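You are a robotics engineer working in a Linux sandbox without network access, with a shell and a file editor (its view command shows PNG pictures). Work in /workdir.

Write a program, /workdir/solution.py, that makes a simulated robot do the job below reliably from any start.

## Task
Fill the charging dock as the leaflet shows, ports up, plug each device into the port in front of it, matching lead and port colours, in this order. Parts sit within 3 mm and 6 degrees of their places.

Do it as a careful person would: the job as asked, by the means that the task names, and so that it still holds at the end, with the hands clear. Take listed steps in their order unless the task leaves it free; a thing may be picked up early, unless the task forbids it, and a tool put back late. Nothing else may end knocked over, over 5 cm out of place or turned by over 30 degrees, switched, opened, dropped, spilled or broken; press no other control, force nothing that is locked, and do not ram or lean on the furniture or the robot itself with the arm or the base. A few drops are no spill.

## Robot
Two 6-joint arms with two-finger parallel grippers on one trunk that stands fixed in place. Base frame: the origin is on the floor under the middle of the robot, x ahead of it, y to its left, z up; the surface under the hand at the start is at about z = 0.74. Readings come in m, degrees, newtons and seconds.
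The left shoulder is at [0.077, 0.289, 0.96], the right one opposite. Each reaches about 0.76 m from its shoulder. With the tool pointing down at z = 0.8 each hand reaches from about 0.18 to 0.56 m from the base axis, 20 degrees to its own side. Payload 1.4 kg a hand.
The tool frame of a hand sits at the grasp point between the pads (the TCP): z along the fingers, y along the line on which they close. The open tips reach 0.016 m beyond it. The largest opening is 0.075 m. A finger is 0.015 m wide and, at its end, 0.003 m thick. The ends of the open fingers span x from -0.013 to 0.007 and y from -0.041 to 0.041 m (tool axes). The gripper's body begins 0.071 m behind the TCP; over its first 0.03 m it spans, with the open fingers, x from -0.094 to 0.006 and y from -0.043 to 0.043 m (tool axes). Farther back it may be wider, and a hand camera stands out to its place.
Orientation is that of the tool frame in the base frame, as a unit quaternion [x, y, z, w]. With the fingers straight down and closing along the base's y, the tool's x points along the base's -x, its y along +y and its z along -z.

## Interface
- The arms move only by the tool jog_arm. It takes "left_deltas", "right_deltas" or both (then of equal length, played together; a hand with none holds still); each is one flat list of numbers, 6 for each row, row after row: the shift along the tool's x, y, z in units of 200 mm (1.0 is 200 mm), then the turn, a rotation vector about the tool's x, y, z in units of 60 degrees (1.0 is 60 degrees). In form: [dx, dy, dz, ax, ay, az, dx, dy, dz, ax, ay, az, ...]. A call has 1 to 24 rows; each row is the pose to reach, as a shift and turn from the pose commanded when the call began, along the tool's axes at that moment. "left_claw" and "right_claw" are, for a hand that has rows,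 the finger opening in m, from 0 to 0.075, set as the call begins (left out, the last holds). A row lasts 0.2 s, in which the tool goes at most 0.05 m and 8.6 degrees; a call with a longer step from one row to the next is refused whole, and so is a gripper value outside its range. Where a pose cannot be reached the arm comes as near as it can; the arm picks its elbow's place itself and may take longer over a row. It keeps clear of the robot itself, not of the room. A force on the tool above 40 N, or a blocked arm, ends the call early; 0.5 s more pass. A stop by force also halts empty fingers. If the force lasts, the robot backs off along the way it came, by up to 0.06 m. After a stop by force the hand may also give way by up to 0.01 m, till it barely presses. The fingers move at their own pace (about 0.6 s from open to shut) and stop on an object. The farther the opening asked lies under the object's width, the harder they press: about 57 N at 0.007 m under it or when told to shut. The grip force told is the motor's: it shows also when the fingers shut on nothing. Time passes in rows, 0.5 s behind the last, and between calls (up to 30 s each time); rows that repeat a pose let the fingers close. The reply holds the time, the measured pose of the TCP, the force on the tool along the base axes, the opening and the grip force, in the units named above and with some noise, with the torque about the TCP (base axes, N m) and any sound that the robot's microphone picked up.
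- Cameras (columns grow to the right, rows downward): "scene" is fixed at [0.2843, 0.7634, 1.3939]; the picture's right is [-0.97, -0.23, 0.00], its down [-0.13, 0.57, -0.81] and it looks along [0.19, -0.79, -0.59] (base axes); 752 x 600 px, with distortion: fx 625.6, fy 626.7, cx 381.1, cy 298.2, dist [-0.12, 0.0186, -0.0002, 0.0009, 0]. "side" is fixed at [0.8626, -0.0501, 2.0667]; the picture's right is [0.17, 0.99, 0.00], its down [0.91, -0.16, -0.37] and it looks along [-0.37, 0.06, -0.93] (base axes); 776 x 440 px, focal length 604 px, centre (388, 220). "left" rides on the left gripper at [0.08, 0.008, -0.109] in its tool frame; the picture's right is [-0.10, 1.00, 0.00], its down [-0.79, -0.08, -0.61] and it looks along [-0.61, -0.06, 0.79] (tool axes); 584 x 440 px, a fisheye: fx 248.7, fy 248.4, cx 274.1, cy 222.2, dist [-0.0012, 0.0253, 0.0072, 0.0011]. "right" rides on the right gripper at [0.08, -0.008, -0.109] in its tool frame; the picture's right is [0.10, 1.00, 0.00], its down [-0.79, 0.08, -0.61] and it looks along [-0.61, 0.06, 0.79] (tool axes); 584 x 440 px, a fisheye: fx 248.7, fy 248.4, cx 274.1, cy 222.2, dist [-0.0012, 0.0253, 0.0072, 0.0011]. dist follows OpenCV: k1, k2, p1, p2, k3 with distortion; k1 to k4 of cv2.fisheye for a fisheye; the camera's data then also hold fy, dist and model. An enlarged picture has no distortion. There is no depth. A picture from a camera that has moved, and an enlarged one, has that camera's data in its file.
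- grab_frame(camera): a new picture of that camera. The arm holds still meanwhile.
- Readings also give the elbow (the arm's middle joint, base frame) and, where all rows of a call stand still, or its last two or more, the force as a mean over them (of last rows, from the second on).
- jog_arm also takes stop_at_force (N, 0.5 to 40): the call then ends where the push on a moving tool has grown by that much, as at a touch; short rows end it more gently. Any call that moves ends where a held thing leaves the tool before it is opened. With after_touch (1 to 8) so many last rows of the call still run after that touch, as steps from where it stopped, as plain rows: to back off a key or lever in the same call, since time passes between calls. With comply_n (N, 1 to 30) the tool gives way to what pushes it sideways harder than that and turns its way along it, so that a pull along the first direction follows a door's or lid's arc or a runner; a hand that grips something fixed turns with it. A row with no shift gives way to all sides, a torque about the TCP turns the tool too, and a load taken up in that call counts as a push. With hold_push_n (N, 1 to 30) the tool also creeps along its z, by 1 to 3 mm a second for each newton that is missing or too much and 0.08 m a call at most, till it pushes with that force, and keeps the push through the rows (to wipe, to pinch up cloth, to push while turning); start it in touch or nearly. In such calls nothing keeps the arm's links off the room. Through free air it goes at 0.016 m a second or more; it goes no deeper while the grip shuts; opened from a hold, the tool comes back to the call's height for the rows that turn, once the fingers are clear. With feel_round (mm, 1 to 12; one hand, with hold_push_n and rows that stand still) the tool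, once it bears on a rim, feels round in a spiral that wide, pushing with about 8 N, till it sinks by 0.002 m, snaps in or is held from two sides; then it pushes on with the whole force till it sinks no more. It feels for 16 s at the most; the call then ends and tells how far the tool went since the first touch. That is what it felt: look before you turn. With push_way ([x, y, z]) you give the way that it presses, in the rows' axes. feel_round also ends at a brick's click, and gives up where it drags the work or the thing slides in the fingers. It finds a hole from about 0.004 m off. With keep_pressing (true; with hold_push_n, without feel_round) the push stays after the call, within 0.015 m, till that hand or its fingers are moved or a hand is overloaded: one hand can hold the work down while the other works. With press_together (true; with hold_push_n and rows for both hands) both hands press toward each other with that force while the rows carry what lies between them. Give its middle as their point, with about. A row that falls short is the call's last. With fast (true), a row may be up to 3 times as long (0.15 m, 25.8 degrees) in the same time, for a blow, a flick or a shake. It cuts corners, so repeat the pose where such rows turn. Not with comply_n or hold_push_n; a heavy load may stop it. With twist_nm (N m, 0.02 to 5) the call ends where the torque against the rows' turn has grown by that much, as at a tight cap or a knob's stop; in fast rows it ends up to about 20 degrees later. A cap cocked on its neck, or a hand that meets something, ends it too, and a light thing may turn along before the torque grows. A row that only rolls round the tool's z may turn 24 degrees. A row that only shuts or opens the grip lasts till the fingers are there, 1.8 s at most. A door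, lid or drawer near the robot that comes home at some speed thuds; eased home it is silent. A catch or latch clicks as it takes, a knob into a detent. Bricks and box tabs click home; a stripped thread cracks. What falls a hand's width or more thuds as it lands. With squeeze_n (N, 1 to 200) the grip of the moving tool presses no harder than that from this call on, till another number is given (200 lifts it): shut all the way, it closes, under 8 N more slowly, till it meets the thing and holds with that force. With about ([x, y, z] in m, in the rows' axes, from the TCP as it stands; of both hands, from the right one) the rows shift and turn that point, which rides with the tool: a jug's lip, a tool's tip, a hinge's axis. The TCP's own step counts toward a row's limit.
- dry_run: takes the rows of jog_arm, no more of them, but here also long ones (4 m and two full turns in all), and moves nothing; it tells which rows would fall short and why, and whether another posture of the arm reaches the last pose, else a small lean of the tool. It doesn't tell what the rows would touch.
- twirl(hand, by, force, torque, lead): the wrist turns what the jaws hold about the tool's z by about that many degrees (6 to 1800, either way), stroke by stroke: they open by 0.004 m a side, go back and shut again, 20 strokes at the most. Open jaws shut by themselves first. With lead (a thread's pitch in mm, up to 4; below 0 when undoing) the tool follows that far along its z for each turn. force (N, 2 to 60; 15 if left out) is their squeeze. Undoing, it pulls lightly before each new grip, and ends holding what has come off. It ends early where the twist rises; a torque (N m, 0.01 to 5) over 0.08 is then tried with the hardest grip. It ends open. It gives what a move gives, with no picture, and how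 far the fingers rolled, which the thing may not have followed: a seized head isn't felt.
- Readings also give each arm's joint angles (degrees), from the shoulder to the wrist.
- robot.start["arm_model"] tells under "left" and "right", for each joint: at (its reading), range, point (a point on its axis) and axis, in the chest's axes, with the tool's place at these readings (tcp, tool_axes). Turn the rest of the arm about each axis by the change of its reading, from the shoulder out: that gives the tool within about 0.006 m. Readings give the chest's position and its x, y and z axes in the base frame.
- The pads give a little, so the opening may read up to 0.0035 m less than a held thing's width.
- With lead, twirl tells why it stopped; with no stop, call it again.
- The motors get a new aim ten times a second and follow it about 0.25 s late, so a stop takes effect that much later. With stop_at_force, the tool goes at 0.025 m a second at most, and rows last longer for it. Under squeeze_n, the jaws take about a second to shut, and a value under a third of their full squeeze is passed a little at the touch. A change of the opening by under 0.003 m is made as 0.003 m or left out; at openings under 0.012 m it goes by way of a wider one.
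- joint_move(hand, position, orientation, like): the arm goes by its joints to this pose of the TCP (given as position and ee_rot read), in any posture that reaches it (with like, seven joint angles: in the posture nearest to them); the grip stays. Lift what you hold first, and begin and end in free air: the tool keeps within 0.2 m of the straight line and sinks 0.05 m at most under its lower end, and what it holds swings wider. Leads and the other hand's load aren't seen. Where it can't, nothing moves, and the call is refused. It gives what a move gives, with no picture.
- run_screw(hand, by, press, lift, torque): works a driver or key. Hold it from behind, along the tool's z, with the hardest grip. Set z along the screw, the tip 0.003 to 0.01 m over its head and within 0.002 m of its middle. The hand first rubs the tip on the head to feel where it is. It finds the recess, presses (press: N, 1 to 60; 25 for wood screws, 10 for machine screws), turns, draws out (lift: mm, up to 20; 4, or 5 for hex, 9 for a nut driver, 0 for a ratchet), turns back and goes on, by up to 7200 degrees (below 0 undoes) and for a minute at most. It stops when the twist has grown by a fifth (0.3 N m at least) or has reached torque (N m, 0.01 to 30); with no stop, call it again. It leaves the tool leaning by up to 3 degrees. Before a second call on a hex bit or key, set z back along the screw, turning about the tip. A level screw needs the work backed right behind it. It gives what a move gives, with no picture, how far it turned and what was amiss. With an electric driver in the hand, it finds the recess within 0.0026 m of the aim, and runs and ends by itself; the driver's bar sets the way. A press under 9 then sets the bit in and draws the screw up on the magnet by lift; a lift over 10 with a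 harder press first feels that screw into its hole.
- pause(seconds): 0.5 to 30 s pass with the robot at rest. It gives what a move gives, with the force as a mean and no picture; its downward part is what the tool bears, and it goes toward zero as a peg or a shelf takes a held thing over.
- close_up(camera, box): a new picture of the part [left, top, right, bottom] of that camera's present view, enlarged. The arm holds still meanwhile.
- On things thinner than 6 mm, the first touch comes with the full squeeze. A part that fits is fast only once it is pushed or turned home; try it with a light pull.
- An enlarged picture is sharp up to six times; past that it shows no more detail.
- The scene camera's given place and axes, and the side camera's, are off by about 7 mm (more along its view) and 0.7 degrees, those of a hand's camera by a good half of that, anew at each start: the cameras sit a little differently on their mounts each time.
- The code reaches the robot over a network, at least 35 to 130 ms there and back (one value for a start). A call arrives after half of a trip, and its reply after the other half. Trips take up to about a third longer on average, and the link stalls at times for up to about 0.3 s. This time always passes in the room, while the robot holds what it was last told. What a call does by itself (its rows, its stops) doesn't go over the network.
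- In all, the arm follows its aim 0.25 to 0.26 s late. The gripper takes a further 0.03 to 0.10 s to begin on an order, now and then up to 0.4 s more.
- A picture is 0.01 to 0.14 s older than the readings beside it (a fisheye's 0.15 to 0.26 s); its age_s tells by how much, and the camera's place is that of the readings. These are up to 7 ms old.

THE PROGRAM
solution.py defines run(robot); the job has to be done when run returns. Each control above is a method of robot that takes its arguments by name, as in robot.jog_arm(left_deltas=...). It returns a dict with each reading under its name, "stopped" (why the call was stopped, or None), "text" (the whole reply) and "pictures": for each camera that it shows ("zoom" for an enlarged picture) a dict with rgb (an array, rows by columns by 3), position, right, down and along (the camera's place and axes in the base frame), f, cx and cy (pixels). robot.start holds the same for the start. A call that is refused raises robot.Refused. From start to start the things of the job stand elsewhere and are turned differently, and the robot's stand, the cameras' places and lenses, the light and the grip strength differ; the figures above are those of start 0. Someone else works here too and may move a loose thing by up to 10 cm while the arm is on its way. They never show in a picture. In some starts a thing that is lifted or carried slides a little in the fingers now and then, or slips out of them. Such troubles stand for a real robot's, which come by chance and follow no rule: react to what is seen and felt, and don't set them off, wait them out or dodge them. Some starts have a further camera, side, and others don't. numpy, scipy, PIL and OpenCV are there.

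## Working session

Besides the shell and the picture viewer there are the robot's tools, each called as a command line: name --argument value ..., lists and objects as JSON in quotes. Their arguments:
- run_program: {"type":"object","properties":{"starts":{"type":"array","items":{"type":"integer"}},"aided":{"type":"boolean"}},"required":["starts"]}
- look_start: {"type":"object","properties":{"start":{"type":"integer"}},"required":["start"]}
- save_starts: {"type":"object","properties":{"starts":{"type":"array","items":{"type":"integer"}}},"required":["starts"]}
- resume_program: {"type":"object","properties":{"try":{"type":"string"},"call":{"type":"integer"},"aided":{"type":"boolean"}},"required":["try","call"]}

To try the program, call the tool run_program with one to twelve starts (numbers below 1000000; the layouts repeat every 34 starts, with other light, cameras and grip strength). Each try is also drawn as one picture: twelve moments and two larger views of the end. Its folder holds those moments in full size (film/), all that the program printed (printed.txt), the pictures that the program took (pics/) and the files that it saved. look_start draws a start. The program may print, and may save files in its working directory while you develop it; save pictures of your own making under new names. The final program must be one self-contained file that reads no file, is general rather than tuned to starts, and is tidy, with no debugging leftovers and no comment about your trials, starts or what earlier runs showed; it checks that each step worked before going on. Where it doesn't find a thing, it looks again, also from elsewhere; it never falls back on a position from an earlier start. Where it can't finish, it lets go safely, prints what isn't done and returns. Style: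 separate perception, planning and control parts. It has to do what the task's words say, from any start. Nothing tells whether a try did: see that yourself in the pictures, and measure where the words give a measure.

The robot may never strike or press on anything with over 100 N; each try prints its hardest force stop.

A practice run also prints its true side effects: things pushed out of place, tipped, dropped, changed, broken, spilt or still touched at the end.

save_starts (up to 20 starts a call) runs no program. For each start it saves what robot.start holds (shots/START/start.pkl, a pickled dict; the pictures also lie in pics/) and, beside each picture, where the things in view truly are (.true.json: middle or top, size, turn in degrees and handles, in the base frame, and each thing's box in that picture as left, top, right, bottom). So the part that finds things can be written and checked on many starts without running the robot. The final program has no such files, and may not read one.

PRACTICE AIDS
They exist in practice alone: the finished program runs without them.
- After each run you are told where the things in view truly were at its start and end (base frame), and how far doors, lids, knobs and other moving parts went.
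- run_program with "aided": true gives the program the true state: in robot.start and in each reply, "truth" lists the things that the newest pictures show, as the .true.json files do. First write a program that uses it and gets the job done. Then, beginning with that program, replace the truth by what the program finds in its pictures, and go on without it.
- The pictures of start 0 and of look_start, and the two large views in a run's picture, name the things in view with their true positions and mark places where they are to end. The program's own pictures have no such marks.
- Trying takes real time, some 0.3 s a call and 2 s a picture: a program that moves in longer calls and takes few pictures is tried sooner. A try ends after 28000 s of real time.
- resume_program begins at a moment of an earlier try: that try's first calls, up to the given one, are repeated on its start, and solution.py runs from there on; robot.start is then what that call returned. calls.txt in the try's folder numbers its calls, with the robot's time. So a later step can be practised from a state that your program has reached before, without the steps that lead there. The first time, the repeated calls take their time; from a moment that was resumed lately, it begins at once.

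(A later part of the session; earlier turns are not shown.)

```bash
cd /workdir && cat src/30_dock.py src/50_kin.py src/52_calib.py src/54_plan.py src/56_grip.py src/58_places.py
```

```text
# ======================================================================
# Perception: the dock
# ======================================================================

def dock_edges():
    parts = [Edges.rectangle((0, 0, 0), DOCK_SIZE, corner=2 * MM, step=5 * MM)]
    for y in SLOT_Y:
        parts.append(Edges.rectangle((ROW_X, y, 0), SLOT_SIZE, "hole", "dock", MM, 4 * MM))
    for y, size, colour in zip(BAY_Y, POCKET_SIZES, COLOURS):
        parts.append(Edges.rectangle((ROW_X, y, 0), size, "hole", "dock", MM, 4 * MM))
        parts.append(Edges.rectangle((PORT_X, y, 0), (30 * MM, 36 * MM), colour, "dock", 5.5 * MM))
        parts.append(Edges.rectangle((PORT_X, y, 0), (20 * MM, 26 * MM), "dock", colour, 1.5 * MM))
    return Edges.join(parts)


def rack_edges():
    top = RACK.size[2] * Z
    parts = [Edges.rectangle(top, RACK.size, corner=2 * MM, step=5 * MM)]
    for slot, size in zip(RACK_SLOTS, [(61, 11.5)] + [(58, 7)] * 5):
        parts.append(Edges.rectangle(top + slot[1, 3] * Y, np.array(size) * MM, "hole", "wood", MM, 3 * MM))
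    return Edges.join(parts)


DOCK_EDGES, RACK_EDGES = dock_edges(), rack_edges()


def search_dock(view, rise=0.0):
    """Slides the pattern of the port rings over a level view; gives a score and a pose."""
    step, top = 2 * MM, TABLE_Z + DOCK_SIZE[2] + rise
    grid = level_grid((0.15, 0.85), (-0.55, 0.4), top, step)
    pixels = view.project(grid)
    ratios = view.sample(pixels) / view.table
    shown = view.shows(pixels)
    layers = {name: likeness(ratios, name) * shown for name in ("red", "blue", "yellow")}
    layers["white"] = np.clip(ratios.min(-1) - 0.4, 0, 0.6) * shown
    layers["dock"] = likeness(ratios, "dock") * shown
    ring = np.array([(x, y) for x in (-12.5, 12.5) for y in (-12, -4, 4, 12)]
                    + [(x, y) for x in (-6, 6) for y in (-15.5, 15.5)]) * MM
    around = np.array([(-21, 0), (21, 0), (0, -27), (0, 27), (-6, -7), (6, 7)]) * MM
    size = np.array(grid.shape[:2]) - 160

    def mean_at(name, spots, yaw):
        cells = np.rint(spots @ turn(Z, yaw)[:2, :2].T / step).astype(int) + 80
        return sum(layers[name][i:i + size[0], j:j + size[1]] for i, j in cells) / len(cells)

    best = (0.0, None)
    for yaw in np.arange(-45, 46, 3.0):
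        score = sum(np.sqrt(mean_at(name, ring + (PORT_X, y), yaw) * mean_at("dock", around + (PORT_X, y), yaw))
                    * (0.4 if name == "white" else 1.0) for name, y in zip(COLOURS, BAY_Y))
        i, j = np.unravel_index(score.argmax(), score.shape)
        if score[i, j] > best[0]:
            best = (float(score[i, j]), flat_pose(*grid[i + 80, j + 80], yaw))
    return best



# ======================================================================
# Planning: the arm's kinematics
# ======================================================================

JOINTS = [0, 1, 3, 4, 5, 6]
JOINT_STIFFNESS = np.array([300.0, 330.0, 330.0, 22.0, 22.0, 20.0])
DOWN = np.diag([-1.0, 1.0, -1.0])


def hand_rotation(yaw=0.0, tilt=0.0):
    """Fingers down and camera toward the robot, then tilted fingers-forward, then yawed."""
    return turn(Z, yaw) @ turn(-Y, tilt) @ DOWN


class Chain:
    """Forward and inverse kinematics of one arm. Angles are in degrees."""

    def __init__(self, model, chest):
        self.home = np.array(model["at"])[JOINTS]
        self.limits = np.array(model["range"])[JOINTS]
        self.points = apply(chest, np.array(model["point"])[JOINTS])
        self.axes = unit(np.array(model["axis"])[JOINTS] @ chest[:3, :3].T)
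        self.tool = chest @ pose(model["tcp"], Rotation.from_matrix(np.array(model["tool_axes"]).T).as_matrix())
        self.twists = pose(np.cross(self.points, self.axes), cross_matrix(self.axes)) - np.diag([0, 0, 0, 1])
        self.side = np.sign(self.points[0, 1])
        base, shoulder, elbow, wrist, knuckle, flange = self.points
        crossing = flange + self.axes[5] * np.dot(knuckle - flange, self.axes[5])
        self.crossing = np.r_[apply(inverse(self.tool), crossing), 1]
        self.root = np.r_[base[:2], shoulder[2]]
        self.lengths = np.linalg.norm([shoulder - self.root, elbow - shoulder, wrist - elbow, crossing - wrist], axis=1)
        self.zero = np.zeros(6)
        self.zero = self.home - self.solve(self.tool)[0]

    def links(self, angles):
        """Points and axes of the joints, and the pose of the tool."""
        changes = np.radians(angles - self.home)[..., None, None]
        steps = np.eye(4) + np.sin(changes) * self.twists + (1 - np.cos(changes)) * (self.twists @ self.twists)
        frames = np.stack(list(itertools.accumulate(np.moveaxis(steps, -3, 0), np.matmul)), -3)
        points = dot(frames[..., :3, :3], self.points[:, None]) + frames[..., :3, 3]
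        return points, dot(frames[..., :3, :3], self.axes[:, None]), frames[..., 5, :, :] @ self.tool

    def forward(self, angles):
        return self.links(angles)[2]

    def solve(self, tool):
        """Joint angles for a tool pose, and how many metres are left before the arm is stretched."""
        offset, upper, lower, drop = self.lengths
        crossing = (tool @ self.crossing)[..., :3] - self.root
        bearing = np.arctan2(crossing[..., 1], crossing[..., 0])
        out = unit(crossing * (1, 1, 0))
        tool_x, tool_y, tool_z = (tool[..., :3, k] for k in range(3))
        pitch = np.arctan2(dot(tool_z, out), tool_z[..., 2]) % (2 * np.pi)
        swing = np.arcsin(np.clip(dot(tool_z, np.cross(Z, out)), -1, 1))
        hinge = np.cos(pitch)[..., None] * out - np.sin(pitch)[..., None] * Z
        roll = np.arctan2(dot(hinge, tool_y), dot(hinge, tool_x))
        far = dot(crossing, out) - offset - drop * np.sin(pitch)
        high = crossing[..., 2] - drop * np.cos(pitch)
        span = np.hypot(far, high)
        bend = np.arccos(np.clip((span ** 2 - upper ** 2 - lower ** 2) / (2 * upper * lower), -1, 1))
        lean = np.arctan2(far, high) - np.arctan2(lower * np.sin(bend), upper + lower * np.cos(bend))
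        angles = [-self.side * bearing, lean, bend, pitch - lean - bend, self.side * swing, self.side * roll]
        return np.degrees(np.stack(angles, -1)) + self.zero, upper + lower - span

    def give(self, tool, point, force):
        """How a point of the hand shifts and turns, in base axes, under a force there."""
        points, axes, _ = self.links(self.solve(tool)[0])
        rates = np.c_[np.cross(axes, point - points), axes]
        return (rates[:, :3] @ force / JOINT_STIFFNESS) @ rates

    def slack(self, tool):
        """Room to the nearest limit: degrees of a joint, or millimetres of stretch."""
        angles, spare = self.solve(tool)
        return np.minimum(np.minimum(angles - self.limits[:, 0], self.limits[:, 1] - angles).min(-1), spare / MM)


def chains_of(start):
    chest = pose(start["chest position"], Rotation.from_matrix(np.array(start["chest axes"]).T).as_matrix())
    return {hand: Chain(start["arm_model"][hand], chest) for hand in ("left", "right")}


class Calibration:
    """Learns, from sightings of the dock, where a hand truly is for a given reading.

    It estimates the seat of the camera, the seat of the arm, and each joint's zero and sag.
    """

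    PRIOR = np.r_[spreads(4, 0.45), spreads(8, [1.0, 1.2, 0.5]), np.radians([0.8, 0.8, 1.2, 2, 2, 2.5]),
                  np.radians([1e-3, 0.1, 0.2, 0.4, 0.8, 0.5])]
    WOBBLE = spreads(0.45, 0.1)
    LINK_MIDDLES = np.array([[0, 0.5, 0.5, 0, 0, 0], [0, 0, 0.5, 0.5, 0, 0], [0, 0, 0, 0, 1, 0]])
    HAND_MIDDLES = np.array([(-0.044, 0, -0.16), (-0.04, 0, -0.1)])
    BORNE = np.triu(np.ones((6, 5)), -1) * [1.0, 0.9, 0.45, 0.4, 0.6]

    def __init__(self, chain, nominal_mount):
        self.chain, self.nominal_mount = chain, nominal_mount
        self.values = np.zeros(len(self.PRIOR))
        self.covariance = np.diag(self.PRIOR ** 2)
        self.sightings, self.seats = [], []

    @property
    def mount(self):
        """The camera's pose in the tool frame."""
        return nudged(self.nominal_mount, self.values[:6])

    def posture(self, reading):
        """The joint angles behind a reading, and the torques that the arm's weight puts on them."""
        angles = self.chain.solve(reading)[0]
        points, axes, tool = self.chain.links(angles)
        places = np.concatenate([self.LINK_MIDDLES @ points, apply(tool, self.HAND_MIDDLES)], -2)
        levers = np.cross(places[..., None, :, :] - points[..., None, :], -9.81 * Z)
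        torques = dot(dot(levers, axes[..., None, :]), self.BORNE)
        return angles, torques, inverse(tool) @ reading

    def bent(self, posture):
        """Points and axes of the joints, and the pose of the tool, as they truly are."""
        angles, torques, remainder = posture
        root = pose(self.chain.root)
        seat = nudged(root, self.values[6:12]) @ inverse(root)
        points, axes, tool = self.chain.links(angles + np.degrees(self.values[12:18] + self.values[18:] * torques))
        return apply(seat, points), axes @ seat[:3, :3].T, seat @ tool @ remainder

    def true_tool(self, reading):
        return self.bent(self.posture(reading))[2]

    def reading_for(self, tool):
        reading = tool
        for _ in range(3):
            reading = reading @ inverse(self.true_tool(reading)) @ tool
        return reading

    def camera_and_slopes(self, posture):
        points, axes, tool = self.bent(posture)
        camera = tool @ self.mount
        joints = np.vstack([np.cross(axes, camera[:3, 3] - points) @ camera[:3, :3], axes @ camera[:3, :3]])
        joints = np.hstack([joints[:6], joints[6:]]).T
        return camera, np.hstack([np.eye(6), adjoint(inverse(camera) @ pose(self.chain.root)), joints, joints * posture[1]])

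    def add_sighting(self, reading, camera, dock, information):
        """Takes in a camera pose that was measured against the dock."""
        carry = adjoint(inverse(camera) @ dock)
        noise = carry @ np.linalg.inv(information + np.diag(spreads(100, 30) ** -2)) @ carry.T
        self.sightings.append((self.posture(reading), camera, np.linalg.inv(noise + np.diag(self.WOBBLE ** 2))))
        self.refit(3 if len(self.sightings) < 8 else 1)

    def add_seat(self, mount, information):
        """Takes in a camera seat that was measured against the fingers."""
        self.seats.append((mount, information))
        self.refit(2)

    def refit(self, rounds):
        for _ in range(rounds):
            normal = np.diag(self.PRIOR ** -2.0)
            pull = -normal @ self.values
            for mount, information in self.seats:
                normal[:6, :6] += information
                pull[:6] += information @ gap(self.mount, mount)
            for posture, measured, information in self.sightings:
                camera, slopes = self.camera_and_slopes(posture)
                error = gap(camera, measured)
                expected = np.linalg.inv(information) + slopes @ self.covariance @ slopes.T
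                trust = 1 / (1 + (error @ np.linalg.solve(expected, error) / 40) ** 2)
                normal += trust * slopes.T @ information @ slopes
                pull += trust * slopes.T @ information @ error
            self.values = self.values + np.linalg.solve(normal, pull)
        self.covariance = np.linalg.inv(normal)



# ======================================================================
# Planning: keeping clear
# ======================================================================

NO_LOAD = np.zeros((0, 3))


def hand_spheres(openings):
    """Centres and radii of spheres that cover the hand at one or more openings, with least to spare at the fingertips."""
    groups = []
    for z, opening in itertools.product((15.5, 11, 6, 0, -6, -12, -19, -27, -35, -44, -53, -62, -71), np.ravel(openings)):
        points = np.vstack(finger_section(z, opening, 3 + int((16 - z) / 12)))
        groups.append((points / MM, np.clip((10 - z) / 12, 0, 5)))
    groups += [(lattice((-80, -56, -32, -8), (-36, -12, 12, 36), [-86]), 22), (lattice([-44], [0], (-120, -150, -185)), 40),
               (lattice(range(0, 80, 13), (-5, 5), [-118]), 10), (lattice([87], (-9, 9), [-118]), 19)]
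    return (np.vstack([points for points, _ in groups]) * MM,
            np.concatenate([np.full(len(points), radius) for points, radius in groups]) * MM)


class Planner:
    """Tests poses of one arm against the things around it and finds ways between them."""

    MARGIN = 16 * MM
    EFFORT = np.array([1.0, 0.8, 0.6, 0.5, 0.5, 0.35])

    def __init__(self, chain, calibration):
        self.chain, self.calibration = chain, calibration
        self.random = np.random.default_rng(0)

    def slack(self, tools):
        return self.chain.slack(self.calibration.reading_for(tools))

    def clearance(self, tools, solids, opening, load=NO_LOAD):
        """How far the arm and its load stay from the table and the solids, for a stack of poses."""
        hand, radii = hand_spheres(opening)
        joints, axes, _ = self.chain.links(self.chain.solve(tools)[0])
        forearm = joints[:, 2:3] + np.linspace(0.4, 1, 4)[:, None] * (joints[:, 3:4] - joints[:, 2:3])
        motor = (tools @ self.chain.crossing)[:, None, :3] + 0.06 * self.chain.side * axes[:, 4:5]
        centres = np.concatenate([apply(tools, np.vstack([hand, load])), forearm, motor], 1)
        radii = np.broadcast_to(np.r_[radii, np.zeros(len(load)), np.full(5, 0.047)], centres.shape[:2])
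        room = centres[..., 2] - TABLE_Z - radii
        for solid in solids:
            low, high = solid.corners.min(0), solid.corners.max(0)
            near = np.maximum(low - centres, centres - high).max(-1) < radii + 2 * self.MARGIN
            room[near] = np.minimum(room[near], solid.distance(centres[near]) - radii[near])
        return np.minimum(room.min(1), 2 * self.MARGIN)

    def sweep(self, start, goal, step, degrees):
        """Tool poses on the straight way between two sets of joint angles, without the first."""
        coarse = self.chain.forward(np.linspace(start, goal, 13))
        distance, angle = apart(coarse[:-1], coarse[1:])
        count = int(12 * max(distance.max() / step, angle.max() / degrees)) + 1
        return self.chain.forward(np.linspace(start, goal, count + 1)[1:])

    def route(self, start, goal, solids, opening, load=NO_LOAD):
        """Joint angles of the corners of a free way between two tool poses."""
        ends = np.array([start, goal])
        tight = self.clearance(ends, solids, opening, load)
        end_angles, end_slack = self.chain.solve(ends)[0], self.slack(ends).min()

        def free(a, b):
            tools = self.sweep(a, b, 12 * MM, 4.0)
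            reach = [distance + 0.002 * angle for distance, angle in (apart(end, tools) for end in ends)]
            needed = np.minimum(self.MARGIN, np.min(tight[:, None] + 0.15 * np.array(reach), 0)) - 1.5 * MM
            return (self.slack(tools).min() > min(1.0, end_slack - 0.5)
                    and np.all(self.clearance(tools, solids, opening, load) > needed))

        if self.slack(goal) < 0:
            raise Setback("a pose is out of reach")
        if free(*end_angles):
            return end_angles
        for scatter in (0.6, 1.0, 1.5, 1.5):
            nodes = np.vstack([end_angles, self.stopovers(ends, scatter, solids, opening, load)])
            cost = np.linalg.norm((nodes[:, None] - nodes) * self.EFFORT, axis=-1) + 8.0
            cost[0, 1] = cost[1, 0] = 0
            known = set()
            for _ in range(120):
                lengths, before = dijkstra(cost, indices=1, return_predecessors=True)
                if np.isinf(lengths[0]):
                    break
                path = [0]
                while path[-1] != 1:
                    path.append(before[path[-1]])
                for a, b in zip(path, path[1:]):
                    if (a, b) not in known and not free(nodes[a], nodes[b]):
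                        cost[a, b] = cost[b, a] = 0
                        break
                    known.add((a, b))
                else:
                    return nodes[path]
        raise Setback("no free way for the arm")

    def stopovers(self, ends, scatter, solids, opening, load):
        """Free postures above both ends of a way and around its middle."""
        lifts = lattice((0, -0.03, -0.07), [0], (0.025, 0.05, 0.09, 0.14))
        above = np.concatenate([shifted(end, lifts) for end in ends])
        a, b = self.chain.solve(ends)[0]
        angles = a + self.random.random((260, 1)) * (b - a)
        angles += scatter * (self.random.normal(size=(260, 6)) * (8, 12, 14, 18, 10, 18) + (0, -10, 0, -8, 0, 0))
        tools = np.concatenate([above, self.chain.forward(np.clip(angles, *self.chain.limits.T))])
        tools = tools[self.slack(tools) > 3]
        return self.chain.solve(tools[self.clearance(tools, solids, opening, load) > self.MARGIN][:70])[0]

    def viewpoints(self, target, distances, solids, opening, elevation):
        """Free tool poses from which the camera looks down on a point, ahead of the fingers."""
        count = 2500
        draw = lambda low, high: self.random.uniform(low, high, count)
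        bearing = np.degrees(np.arctan2(*(target - self.chain.root)[1::-1]))
        rotations = turn(Z, bearing) @ turn(X, draw(-30, 30)) @ hand_rotation(draw(-85, 85) - 0.4 * bearing, draw(-20, 55))
        sights = dot(rotations, (turn(-Y, draw(-2, 22)) @ Z)[:, None])
        eyes = target - sights * draw(*distances)[:, None]
        tools = pose(eyes - rotations @ self.calibration.mount[:3, 3], rotations)
        tools = tools[(self.slack(tools) > 7) & (-sights[:, 2] > np.sin(np.radians(elevation)))][:400]
        return tools[self.clearance(tools, solids, opening) > self.MARGIN] if len(tools) else tools


# ======================================================================
# Planning: grips and the way of a part to its goal
# ======================================================================

PAD = np.array([0, 0, 8 * MM])
FINGERTIP = np.array([(-5, 0, 15.5), (6, 0, 15.5)]) * MM
HALF_TURNS = pose(rotation=turn(Z, np.array([0.0, 180.0])))
STAND_OFF = 35 * MM
GRIP_PLAYS, RELEASE_PLAY = (16 * MM, 7 * MM), 7 * MM


@dataclass
class Grip:
    """The tool's pose in a part's frame, and the part's width between the pads."""
    tool: np.ndarray
    width: float
    fee: float = 0.0

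    def opening(self, play):
        return min(self.width + play, WIDE_OPEN)

    def closed_at(self, tool):
        """The grip that results when the fingers close at another pose, and square the part up between them."""
        closing = self.tool[:3, 1]
        pad = apply(tool, PAD)
        rotation = spin(np.cross(tool[:3, 1], closing)) @ tool[:3, :3]
        return replace(self, tool=pose(pad - closing * (pad @ closing) - rotation @ PAD, rotation))


def grips_of(shape, standing):
    """Grips on a part's upper end, and on its middle if it doesn't stand. The steep ones take it when it lies."""
    tilts = (-45, -25, -12, 0, 10, 20, 30, 40, 53) + (() if standing else (-135, -112, -90, -68, 70, 90, 110, 127))
    grips = []
    for yaw, tilt in itertools.product((0, 90, 180, 270), tilts):
        rotation, forward = hand_rotation(yaw, tilt), turn(Z, yaw) @ X * np.sign(tilt)
        height = shape.size[2] - min(14 * MM, 0.35 * shape.size[2]) if abs(tilt) < 60 else shape.body.centre[2]
        point = height * Z - rotation @ PAD
        if abs(tilt) > 42:
            beyond = np.max((point + FINGERTIP @ rotation.T) @ forward) - np.abs(forward) @ shape.size / 2 + 1.2 * MM
            point = point - max(beyond, 0) * forward
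        edgewise = yaw % 180 == 90
        fee = 1.5 * edgewise + 0.5 * (tilt < 0) + (abs(tilt - 15) / 50 if abs(tilt) < 60 else abs(abs(tilt) - 90) / 80)
        grips.append(Grip(pose(point, rotation), shape.size[1 - edgewise], fee))
    return grips


def way_out(frames, tools):
    """The direction in which open fingers leave a part: backward if it stands, upward if it lies."""
    closing = tools[..., :3, 1]
    return np.where(np.abs(frames[..., 2, 2:3]) > 0.8, -tools[..., :3, 2], unit(Z - closing * closing[..., 2:]))


class Itinerary:
    """The cheapest chain of grips, and of up to `relays` stopovers, by which the arms bring a part to a goal."""

    MOVE_FEE = 4.0

    def __init__(self, part, goals, stopovers, relays, planners, obstacles):
        self.part, self.planners, self.obstacles = part, planners, obstacles
        self.places = goals + stopovers
        self.ways = list(itertools.product(range(len(planners)), grips_of(part.shape, part.standing)))
        self.fees = np.array([place.fee for place in self.places])
        self.to_go = np.where(np.arange(len(self.places)) < len(goals), self.fees, np.inf)
        self.known_efforts = np.full((len(self.ways), len(self.places)), np.nan)
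        for _ in range(relays):
            for way, onward in enumerate([self.onward(way) for way in range(len(self.ways))]):
                better = self.fees + onward < self.to_go
                self.to_go[better] = np.minimum(self.to_go[better], self.fees[better] + self.efforts(way, better) + onward)

    def efforts(self, way, chosen):
        """The efforts of one hand and grip at some of the places."""
        missing = np.flatnonzero(chosen & np.isnan(self.known_efforts[way]))
        if len(missing):
            self.known_efforts[way, missing] = self.efforts_at([self.places[k] for k in missing], *self.ways[way], RELEASE_PLAY).min(1)
        return self.known_efforts[way, chosen]

    def onward(self, way):
        """What is left to pay once the part is held by one hand and grip."""
        useful = np.isfinite(self.to_go)
        return self.MOVE_FEE + np.min(self.efforts(way, useful) + self.to_go[useful], initial=np.inf)

    def efforts_at(self, places, hand, grip, play):
        """How awkward a grip is at each place, either way round; infinite where it can't be done."""
        planner = self.planners[hand]
        frames = np.array([place.frame for place in places])[:, None] @ HALF_TURNS
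        rises = np.array([place.depth + 25 * MM for place in places])[:, None, None] * Z
        tools = frames @ grip.tool
        poses = np.array([tools, shifted(tools, rises), shifted(tools, STAND_OFF * way_out(frames, tools))])
        slack, hopeful = np.zeros(tools.shape[:2]), (tools[..., 2, 2] < 0) & (planner.chain.slack(tools) > -15)
        if hopeful.any():
            slack[hopeful] = planner.slack(poses[:, hopeful]).min(0)
        efforts, reached = np.full(slack.shape, np.inf), slack > 3
        if reached.any():
            room = planner.clearance(poses[:, reached].reshape(-1, 4, 4), self.obstacles, (grip.width, grip.opening(play)))
            room = np.maximum(room.reshape(3, -1).min(0), 0) / MM
            eyes = (tools[reached] @ planner.calibration.mount)[:, :3, 3]
            hidden = ~in_sight(eyes, (frames[..., :3, 3] + rises - 22 * MM * Z)[reached], self.obstacles, 0.0)
            efforts[reached] = np.where(room > 0.3, grip.fee + 8 / slack[reached] + 2 / (1 + room) + hidden, np.inf)
        return efforts

    def best_grip(self):
        """The cost of the whole way from where the part is, and the hand, grip and play to begin it with."""
        here, best = [Place(self.part.frame, self.part.depth)], (np.inf, None, None, None)
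        for (way, (hand, grip)), play in itertools.product(enumerate(self.ways), GRIP_PLAYS):
            costs = self.efforts_at(here, hand, grip, play)[0] + 12 * MM / play
            if costs.min() + self.MOVE_FEE < best[0] and costs.min() + self.onward(way) < best[0]:
                best = costs.min() + self.onward(way), hand, Grip(HALF_TURNS[costs.argmin()] @ grip.tool, grip.width), play
        return best

    def best_place(self, hand, grip):
        """The cost of the rest of the way with the part held in some grip, the next place, and its pose there."""
        costs = self.efforts_at(self.places, hand, grip, RELEASE_PLAY) + np.minimum(self.to_go, 100 + self.fees)[:, None]
        index, half_turn = np.unravel_index(costs.argmin(), costs.shape)
        return costs.min(), self.places[index], self.places[index].frame @ HALF_TURNS[half_turn]


def table_places(part, stances, spots, yaws):
    """Places where a part rests on the table."""
    return [Place(frame, fee=1.0) for stance in stances for spot in spots for frame in resting(part.shape, stance, spot, yaws)]


def spots_near(scene, part, point, count):
    """The free spots, handy for the arms, that are nearest to a point and have room for a part."""
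    spots = scene.free_spots(part, part.shape.size[0 if part.standing else 2] / 2 + 14 * MM)
    spots = spots[(spots[:, 0] > 0.24) & (spots[:, 0] < 0.56) & (np.abs(spots[:, 1]) < 0.46)]
    return spots[np.argsort(np.linalg.norm(spots[:, :2] - point, axis=1))[:2 * count:2]]


def stopovers(scene, part, goals):
    """Places where a part can wait for another grip."""
    shape, places = part.shape, []
    if shape is DIVIDER:
        places = scene.empty(scene.slots + scene.rack_slots[1:])
    elif shape is DEVICES[0]:
        places = scene.empty(scene.rack_slots[:1])
    elif shape.has_port:
        places = table_places(part, STANDING, spots_near(scene, part, (0.34, 0), 45), np.arange(0, 180, 45.0))
    if not part.standing:
        places += table_places(part, LYING, spots_near(scene, part, (0.34, 0), 40)[::4], np.arange(0, 360, 30.0))
    return [place for place in places if place not in goals]


def aside_places(scene, part, points):
    """Places on the table where a device stands well away from some points."""
    spots = spots_near(scene, part, (0.34, 0.3), 200)
    away = np.linalg.norm(spots[:, None, :2] - np.array(points)[:, :2], axis=-1).min(1)
    return table_places(part, STANDING, spots[away > min(0.24, away.max() - 0.04)][:30], np.arange(0, 180, 45.0))
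```

```bash
cd /workdir && cat src/70_arm.py src/72_eyes.py
```

```text
# ======================================================================
# Control: one arm
# ======================================================================

ROW_UNITS = np.r_[[0.2] * 3, [np.radians(60)] * 3]


class Arm:
    """Moves one arm to true poses and takes pictures with its camera.

    `offset` is what the calibration was last seen to miss; it fades as the hand goes elsewhere.
    """

    MOST_TRIM = spreads(5, 1.5)

    def __init__(self, robot, name, chain):
        self.robot, self.name, self.chain = robot, name, chain
        self.lens = View(robot.start["pictures"][name])
        self.calibration = Calibration(chain, inverse(chain.tool) @ self.lens.told)
        self.planner = Planner(chain, self.calibration)
        self.table = self.lens.table
        self.take(robot.start)
        self.command = self.reading
        self.load = NO_LOAD
        self.offset, self.trim = np.zeros(6), np.zeros(6)

    def take(self, reply):
        rotation = Rotation.from_quat(reply[f"{self.name}_ee_rot"]).as_matrix()
        self.reading = pose(reply[f"{self.name}_position"], rotation)
        self.opening = float(np.clip(reply[f"{self.name}_width"], 0, WIDE_OPEN))
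        self.force = np.array(reply[f"{self.name}_ft_force"])

    @property
    def tool(self):
        """Where the tool truly is."""
        return nudged(self.calibration.true_tool(self.reading), self.offset)

    @property
    def aim(self):
        """Where the tool would be if nothing held it back."""
        return nudged(self.calibration.true_tool(self.command), self.offset)

    def solids(self):
        """The arm as it stands, for telling what it hides."""
        joints = self.calibration.bent(self.calibration.posture(self.reading))[0]
        bones = [joints[0], *joints[1:4], (self.tool @ self.chain.crossing)[:3]]
        rods = [Solid.rod(start, end, 0.1) for start, end in zip(bones, bones[1:])]
        return rods + [solid.placed(self.tool) for solid in [*gripper_solids(self.opening), *WRIST_SOLIDS]]

    def play(self, tools, rest=1, claw=None, **options):
        """Runs through true poses, one a row. Tells whether it got to the end; a hard knock is a setback."""
        tools = np.concatenate([tools] + [tools[-1:]] * rest) @ inverse(nudged(np.eye(4), self.offset))
        readings = self.calibration.reading_for(tools)
        if claw is not None:
            options[f"{self.name}_claw"] = float(np.clip(claw, 0, WIDE_OPEN))
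        for rows in np.array_split(readings, -(-len(readings) // 24)):
            deltas = (gap(self.command, rows) / ROW_UNITS).ravel().tolist()
            try:
                reply = self.robot.jog_arm(**{f"{self.name}_deltas": deltas}, **options)
            except self.robot.Refused as refusal:
                raise Setback(f"the {self.name} arm refused a move: {refusal}") from None
            self.take(reply)
            self.command = rows[-1]
            if reply["stopped"] or "out of reach" in reply["text"]:
                self.command = self.reading
                if reply["stopped"] and "as much as was asked" in reply["stopped"]:
                    return False
                raise Setback(f"the {self.name} arm was stopped: {reply['stopped'] or 'out of reach'}")
        return True

    def slide(self, tool, step=12 * MM, **options):
        """Goes straight to a pose."""
        return self.play(line(self.aim, tool, step), **options)

    def travel(self, tool, solids, pace=1.0):
        """Goes to a pose by a free way."""
        corners = self.planner.route(self.aim, tool, solids, self.opening, self.load)
        legs = [self.planner.sweep(a, b, pace * 42 * MM, pace * 7.5) for a, b in zip(corners, corners[1:])]
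        rows = np.concatenate([np.concatenate([leg, leg[-1:]]) for leg in legs])
        distances, angles = apart(self.aim, rows)
        offsets = np.minimum.accumulate(np.exp(-(distances / 0.12) ** 2 - (angles / 45) ** 2))[:, None] * self.offset
        self.offset, self.trim = offsets[-1], np.zeros(6)
        self.play(nudged(rows, self.offset - offsets))
        distance, angle = apart(self.command, self.reading)
        if distance > 4 * MM or angle > 0.8:
            self.command = self.reading
            self.slide(tool)

    def settle(self, tool, swing_degrees=1.0):
        """Goes to a pose close by, rocks the joints' friction off there and makes up for any sag."""
        rocking = ((-1) ** np.arange(9) * np.linspace(1, 0, 9))[:, None] * spreads(0, swing_degrees)
        for _ in range(2):
            self.play(np.concatenate([line(self.aim, tool, 6 * MM), nudged(tool, rocking)]), rest=0)
            lag = gap(self.command, self.reading)
            if np.all(np.abs(lag) < spreads(1.5, 0.5)):
                return
            trim = np.clip(self.trim + 0.8 * lag, -self.MOST_TRIM, self.MOST_TRIM)
            self.command, self.trim = nudged(self.command, trim - self.trim), trim

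    def set_fingers(self, opening, **options):
        self.play(self.aim[None], rest=3, claw=opening, **options)

    def reopen(self, opening, solids):
        """Changes the opening of empty fingers, first rising till they have the room."""
        if abs(opening - self.opening) > 3 * MM:
            tools = shifted(self.aim, lattice((0, -0.03), [0], (0, 0.025, 0.05, 0.09)))
            room = np.min([self.planner.clearance(tools, solids, width) for width in np.linspace(self.opening, opening, 7)], 0)
            best = np.where(self.planner.slack(tools) > 2, np.minimum(room, 7 * MM), -1).argmax()
            if best:
                self.travel(tools[best], solids)
            self.set_fingers(opening)

    def rise(self, solids):
        """Goes up, and a little back if it must, till the hand is well clear."""
        tools = shifted(self.aim, lattice((0, -0.03), [0], np.arange(0, 0.17, 0.02)))
        room = np.minimum(self.planner.clearance(tools, solids, self.opening, self.load), Planner.MARGIN)
        best = np.where(self.planner.slack(tools) > 2, room, -1).argmax()
        if best:
            self.slide(tools[best], 20 * MM)

    def posed(self, picture):
        view = View(picture, self.table)
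        self.reading = view.told @ inverse(self.calibration.nominal_mount)
        view.frame = self.tool @ self.calibration.mount
        view.blockers = [solid.placed(self.tool) for solid in gripper_solids(self.opening)]
        return view

    def trust(self, view):
        """Takes the hand's pose from a view of its camera that has been set right."""
        self.offset = gap(self.calibration.true_tool(self.reading), view.frame @ inverse(self.calibration.mount))
        view.blockers = [solid.placed(self.tool) for solid in gripper_solids(self.opening)]

    def glance(self):
        """A wide picture."""
        return self.posed(self.robot.grab_frame(camera=self.name)["pictures"][self.name])

    def look(self, points, margin=6):
        """A close picture of some points, as far as the camera covers them."""
        self.lens.frame = self.tool @ self.calibration.mount
        box = self.lens.box_around(points, margin)
        return self.posed(self.robot.close_up(camera=self.name, box=box)["pictures"]["zoom"])

    def lens_at(self, tool):
        """The wide camera as it would be at a pose, for telling what it would see."""
        self.lens.frame = tool @ self.calibration.mount
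        self.lens.blockers = [solid.placed(tool) for solid in gripper_solids(self.opening)]
        return self.lens

# ======================================================================
# Control: looking
# ======================================================================

KINDRED = {"grey": "white"}
DOCK_PATTERN = lattice((-0.06, 0.05), (-0.11, 0.11), [0])


class FixedCamera:
    """A camera of the room."""

    def __init__(self, robot, name, arms):
        self.robot, self.name, self.arms = robot, name, arms
        self.lens = View(robot.start["pictures"][name])
        self.error = np.eye(4)

    def posed(self, picture):
        view = View(picture, self.lens.table)
        view.frame = self.error @ view.told
        view.blockers = self.ready().blockers
        return view

    def ready(self):
        """The camera as it is now, for telling what it would see."""
        self.lens.frame = self.error @ self.lens.told
        self.lens.blockers = [solid for arm in self.arms for solid in arm.solids()]
        return self.lens

    def glance(self):
        return self.posed(self.robot.grab_frame(camera=self.name)["pictures"][self.name])

    def look(self, points, margin=6):
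        box = self.ready().box_around(points, margin)
        return self.posed(self.robot.close_up(camera=self.name, box=box)["pictures"]["zoom"])

    def register(self, dock):
        """Corrects the camera's pose by the dock."""
        view = self.look(apply(dock, DOCK_PATTERN), 25)
        model = DOCK_EDGES.placed(inverse(view.frame) @ dock)
        seen = search_dock(view)[1]
        start = view.frame if seen is None else seen @ inverse(dock) @ view.frame
        fit = fit_pose([view], lambda *_: model, view.frame, spreads([8, 8, 12], 1.0), (7 * MM, *FINE_REACHES), start)
        print("register", self.name, fit.support, gap(view.frame, fit.frame) * U)
        if fit.support > 0.35:
            self.error = view.frame @ inverse(fit.frame) @ self.error


class Eyes:
    """Brings cameras to bear on things, and keeps them calibrated."""

    def __init__(self, robot, arms, scene):
        self.arms, self.scene = arms, scene
        self.fixed = [FixedCamera(robot, name, arms) for name in ("scene", "side") if name in robot.start["pictures"]]

    def park(self, arm):
        rest = pose((0.24, arm.chain.side * 0.52, 0.99), hand_rotation(arm.chain.side * 30, 10))
        if apart(arm.tool, rest)[0] > 0.04:
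            if not self.scene.surveyed:
                arm.rise(self.scene.obstacles())
            arm.travel(rest, self.scene.obstacles())

    def call(self, arm):
        """Clears the table for one arm."""
        for other in self.arms:
            if other is not arm:
                self.park(other)

    def dock_in(self, view):
        """The dock's fit in a view, without any guess."""
        score, frame = search_dock(view)
        if score < 0.9:
            return Fit(frame, np.zeros((6, 6)), 0.0, 0)
        return fit_pose([view], lambda *_: DOCK_EDGES, frame, spreads([15, 15, 1], [0.3, 0.3, 4]), (6 * MM, *FINE_REACHES[:3]))

    def find_dock(self):
        def views():
            yield from (camera.glance() for camera in self.fixed)
            for arm, y in itertools.product(self.arms[::-1], (-0.1, 0.1, -0.3)):
                yield from (arm.glance() for _ in self.tour(arm, np.array([0.48, y, TABLE_Z]), (0.3, 0.42), 50, 1))

        for view in views():
            fit = self.dock_in(view)
            if fit.support > 0.5:
                self.scene.set_dock(flat_pose(*fit.frame[:2, 3], TABLE_Z + DOCK_SIZE[2], yaw_of(fit.frame)))
                return
        raise Setback("the dock is nowhere to be seen")

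    def tour(self, arm, target, distances, elevation, count, subject=()):
        """Brings a hand's camera to look at a point, time after time, from sides that differ as much as they can."""
        obstacles = self.scene.obstacles()
        tools = arm.planner.viewpoints(target, distances, obstacles, arm.opening, elevation)
        eyes = (tools @ arm.calibration.mount)[:, :3, 3]
        clear = in_sight(target, eyes, self.scene.solids(*subject), -MM)
        if not clear.any():
            return
        self.call(arm)
        tools, sights = tools[clear], unit(eyes[clear] - target)
        angles = arm.chain.solve(tools)[0] * Planner.EFFORT
        effort = lambda: np.linalg.norm(angles - arm.chain.solve(arm.tool)[0] * Planner.EFFORT, axis=-1)
        traits = np.c_[sights, angles / 120]
        chosen = [np.argmin(effort() / 400 - sights[:, 2])]
        while len(chosen) < min(count, len(tools)):
            chosen.append(np.linalg.norm(traits[:, None] - traits[chosen], axis=-1).min(1).argmax())
        while chosen:
            tool = tools[chosen.pop(0)]
            if arm.planner.slack(tool) > 2:
                arm.travel(tool, obstacles)
                yield
            chosen.sort(key=effort().__getitem__)

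    def seat_camera(self, arm):
        """Measures how the camera sits on the hand, by the fingers."""
        for opening in (0.02, WIDE_OPEN):
            arm.set_fingers(opening)
            view = arm.look(apply(arm.tool, lattice([0.007], np.array([-1, 1]) * (opening / 2 + 0.012), (0.02, -0.035))))
            view.frame, view.blockers = np.eye(4), []
            fit = fit_pose([view], lambda *_: finger_edges(arm.opening), inverse(arm.calibration.mount),
                           spreads(5, 0.6), (8 * MM, 6 * MM, *FINE_REACHES))
            if fit.support > 0.6:
                carry = adjoint(inverse(fit.frame))
                arm.calibration.add_seat(inverse(fit.frame), carry.T @ fit.information @ carry)

    def sight_dock(self, arm):
        """Learns where the hand truly is from one picture of the dock."""
        dock = self.scene.dock
        view = arm.look(apply(dock, DOCK_PATTERN), 15)
        starts = (search_dock(view, rise * MM)[1] for rise in (0, 10, -10, 20, -20))
        for start in itertools.chain([dock], starts):
            fit = fit_pose([view], lambda *_: DOCK_EDGES, dock, spreads(30, 8), (6 * MM, *FINE_REACHES), start)
            if fit.support > 0.62:
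                print("sight", round(fit.support, 2), gap(dock, fit.frame) * U)
                arm.calibration.add_sighting(arm.reading, dock @ inverse(fit.frame) @ view.frame, dock, fit.information)
                return
        print("sight failed")

    def calibrate(self, arm):
        self.seat_camera(arm)
        target = self.scene.dock[:3, 3] + 0.02 * Z + 0.04 * arm.chain.side * Y
        for count in (8, 4, 4):
            for _ in self.tour(arm, target, (0.22, 0.34), 30, count):
                self.sight_dock(arm)
            if len(arm.calibration.sightings) >= 6:
                return
        raise Setback(f"the {arm.name} hand's camera does not make out the dock")

    def overview(self):
        """Wide pictures of the whole table from above."""
        views = []
        for arm in sorted(self.arms, key=lambda arm: abs(arm.tool[1, 3])):
            arm.rise(self.scene.obstacles())
            for x, y in ((0.36, 0.0), (0.52, 0.1), (0.52, 0.35), (0.33, 0.35)):
                target = np.array([x, y * arm.chain.side, TABLE_Z + 0.04])
                views += [arm.glance() for _ in self.tour(arm, target, (0.28, 0.42), 48, 1, self.scene.parts)]
        self.park(arm)
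        return views + [camera.glance() for camera in self.fixed]

    def evidence(self, views, part):
        others = [other for other in self.scene.parts if other is not part and other.frame is not None]
        tint = part.shape.body.tint
        alike = [other.solid for other in others if KINDRED.get(other.shape.body.tint, other.shape.body.tint) == KINDRED.get(tint, tint)]
        veils = ("grey", "black") if part is self.scene.rack else ()
        return [Evidence(view, tint, self.scene.solids(part), alike, veils) for view in views]

    def find_rack(self, views):
        """Finds the rack, and by what stands in it which way round it is."""
        scene = self.scene
        found = search(RACK, self.evidence(views, scene.rack), (*TABLE_AREA[0], TABLE_Z + 6 * MM),
                       (*TABLE_AREA[1], TABLE_Z + RACK.size[2]), STANDING)
        if not found or found[0][0] < 0.15:
            raise Setback("the rack is nowhere to be seen")
        contents = {part: part.place.seat for part in scene.within(scene.rack_slots)}
        frames = found[0][1] @ HALF_TURNS
        scores = sum((agreement(part.shape, frames @ seat, self.evidence(views, part), 4 * MM)
                      for part, seat in contents.items() if part.shape is not DIVIDER), np.zeros(2))
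        members = [(RACK, np.eye(4))] + [(part.shape, seat) for part, seat in contents.items()]

        def model(view, frame):
            solids = [shape.solid(frame @ seat) for shape, seat in members]
            return Edges.join([shape_edges(shape, view, frame @ seat, solids[:k] + solids[k + 1:] + scene.solids()).placed(seat)
                               for k, (shape, seat) in enumerate(members)])

        fit = fit_pose(views, model, frames[scores.argmax()], spreads([8, 8, 0.1], [0.01, 0.01, 3]), (9 * MM, 6 * MM, 4 * MM, 3 * MM))
        print("rack", round(found[0][0], 2), round(fit.support, 2), fit.frame[:3, 3] * 1000, yaw_of(fit.frame))
        scene.set_rack(fit.frame)

    def find(self, views, part):
        """Searches the whole table for a part: first as it would stand, then in any pose."""
        evidence, shape = self.evidence(views, part), part.shape
        corners = (*TABLE_AREA[0], TABLE_Z + 3 * MM), (*TABLE_AREA[1], TABLE_Z + shape.size[2])
        found = search(shape, evidence, *corners, STANDING) if shape is not DIVIDER else []
        if not found or found[0][0] < 0.4:
            found = sorted(found + search(shape, evidence, *corners, LYING, True), key=lambda entry: -entry[0])
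        print("find", shape.name, [(round(f[0], 2), f[2]) for f in found[:3]], found and found[0][1][:3, 2:].T * 1000)
        if not found or found[0][0] < 0.2:
            raise Setback(f"the {shape.name} is nowhere to be seen")
        part.frame = found[0][1]

    def survey(self):
        """Finds the rack and all dividers and devices that are not in the dock."""
        scene = self.scene
        views = self.overview()
        loose = [part for part in scene.devices[::-1] + scene.dividers if not part.depth]
        for part in [scene.rack, *loose, *scene.within(scene.rack_slots)]:
            part.frame = None
        self.find_rack(views)
        for part in loose:
            self.find(views, part)
        for view in views[::-1]:
            scene.note_bare(view)
        scene.surveyed = True
        for part in loose:
            if not part.standing:
                self.confirm(part, 3)

    def anchored(self, view, place, others, shift_mm):
        return anchor(view, self.scene.landmarks(place, view), others, shift_mm)

    def side_views(self, shape, frame, place):
        """Pictures from those cameras of the room that see a part's lower half and what it is to go into."""
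        scene, skin = self.scene, shape.skin()
        points, views = apply(frame, skin), []
        for camera in self.fixed:
            if camera.ready().sees(points[skin[:, 2] < 0.5 * shape.size[2]], scene.solids()).mean() > 0.5:
                view = camera.look(points, 20)
                if self.anchored(view, place, [*scene.solids(place.host), shape.solid(frame)], 2.0):
                    views.append(view)
        return views

    def measure(self, arm, part, shift_mm=6.0):
        """Takes a close look at a part that isn't held, and updates its pose. Tells whether it was seen."""
        scene, shape, place = self.scene, part.shape, part.place
        others = scene.solids(part)
        view = arm.look(apply(part.frame, shape.skin()), 22 if part.depth else 12)
        pivot, prior = pose(part.middle), spreads([shift_mm, shift_mm, 2.5], [0.6, 0.6, shift_mm])
        slack = prior * 1.5 if place or part.standing else spreads(1.5 * shift_mm, 8)
        if part.depth and self.anchored(view, place, scene.solids(place.host), min(shift_mm, 4.0)):
            arm.trust(view)
            pivot, prior = place.frame @ pose(place.depth / 2 * Z), spreads([0.6, 0.6, 0.4], [2.5, 1.0, 1.0])
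            slack = spreads([1, 1, 3], [4, 5, 2])
        fit = best_fit([view], shape, part.frame, pivot, prior, slack, others)
        share = colour_share([view], shape, fit.frame, others)
        print("  measure", shape.name, round(fit.support, 2), fit.count, round(share, 2), gap(part.frame, fit.frame) * U)
        NOTES.append(("fit", view.call, shape.name, fit.frame))
        if fit.support < (0.72 if share < 0.4 else 0.55) or fit.count < 25:
            return False
        part.frame = port_up(view, shape, fit.frame, others) if shape.has_port else fit.frame
        return True

    def confirm(self, part, looks=1):
        """Measures a part from wherever it can be seen well; it is a setback if it isn't there."""
        seen, target = 0, apply(part.frame, (0, 0, 0.8 * part.shape.size[2]))
        for arm in sorted(self.arms, key=lambda arm: np.linalg.norm(arm.tool[:3, 3] - target)):
            for _ in self.tour(arm, target, (0.17, 0.3), 35, 3, [part]):
                seen += self.measure(arm, part)
                if seen >= looks:
                    return
        if not seen:
            part.frame = part.place = None
            raise Setback(f"the {part.shape.name} is not where it was")

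    def gauge(self, hold, place=None, from_the_side=False):
        """Measures how a part sits in the hand and, near a deep place, where the hand is."""
        scene, arm, shape = self.scene, hold.arm, hold.part.shape
        others = scene.solids()
        views = [arm.look(apply(hold.frame, shape.skin()), 22)]
        if place is not None and place.depth:
            if self.anchored(views[0], place, [*scene.solids(place.host), shape.solid(hold.frame)], 3.0):
                arm.trust(views[0])
            if from_the_side:
                views += self.side_views(shape, hold.frame, place)
        prior = spreads([1.5, 0.4, 1.5], [0.8, 2, 0.8]) if len(views) > 1 else spreads([0.5, 0.4, 0.5], [0.8, 0.6, 0.8])
        fit = best_fit(views, shape, hold.frame, arm.tool @ pose(PAD), prior, spreads([4, 0.5, 4], [1, 9, 1]), others)
        share = colour_share(views[:1], shape, fit.frame, others)
        print("  gauge", shape.name, len(views), round(fit.support, 2), fit.count, round(share, 2), gap(hold.frame, fit.frame) * U)
        for view in views: NOTES.append(("fit", view.call, shape.name, fit.frame))
        if fit.support < (0.6 if share < 0.35 else 0.45):
            raise Setback(f"the {shape.name} is not in the hand as it should be")
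        hold.grip = Grip(inverse(fit.frame) @ arm.tool, hold.grip.width)
        arm.load = apply(inverse(hold.grip.tool), shape.skin())
```

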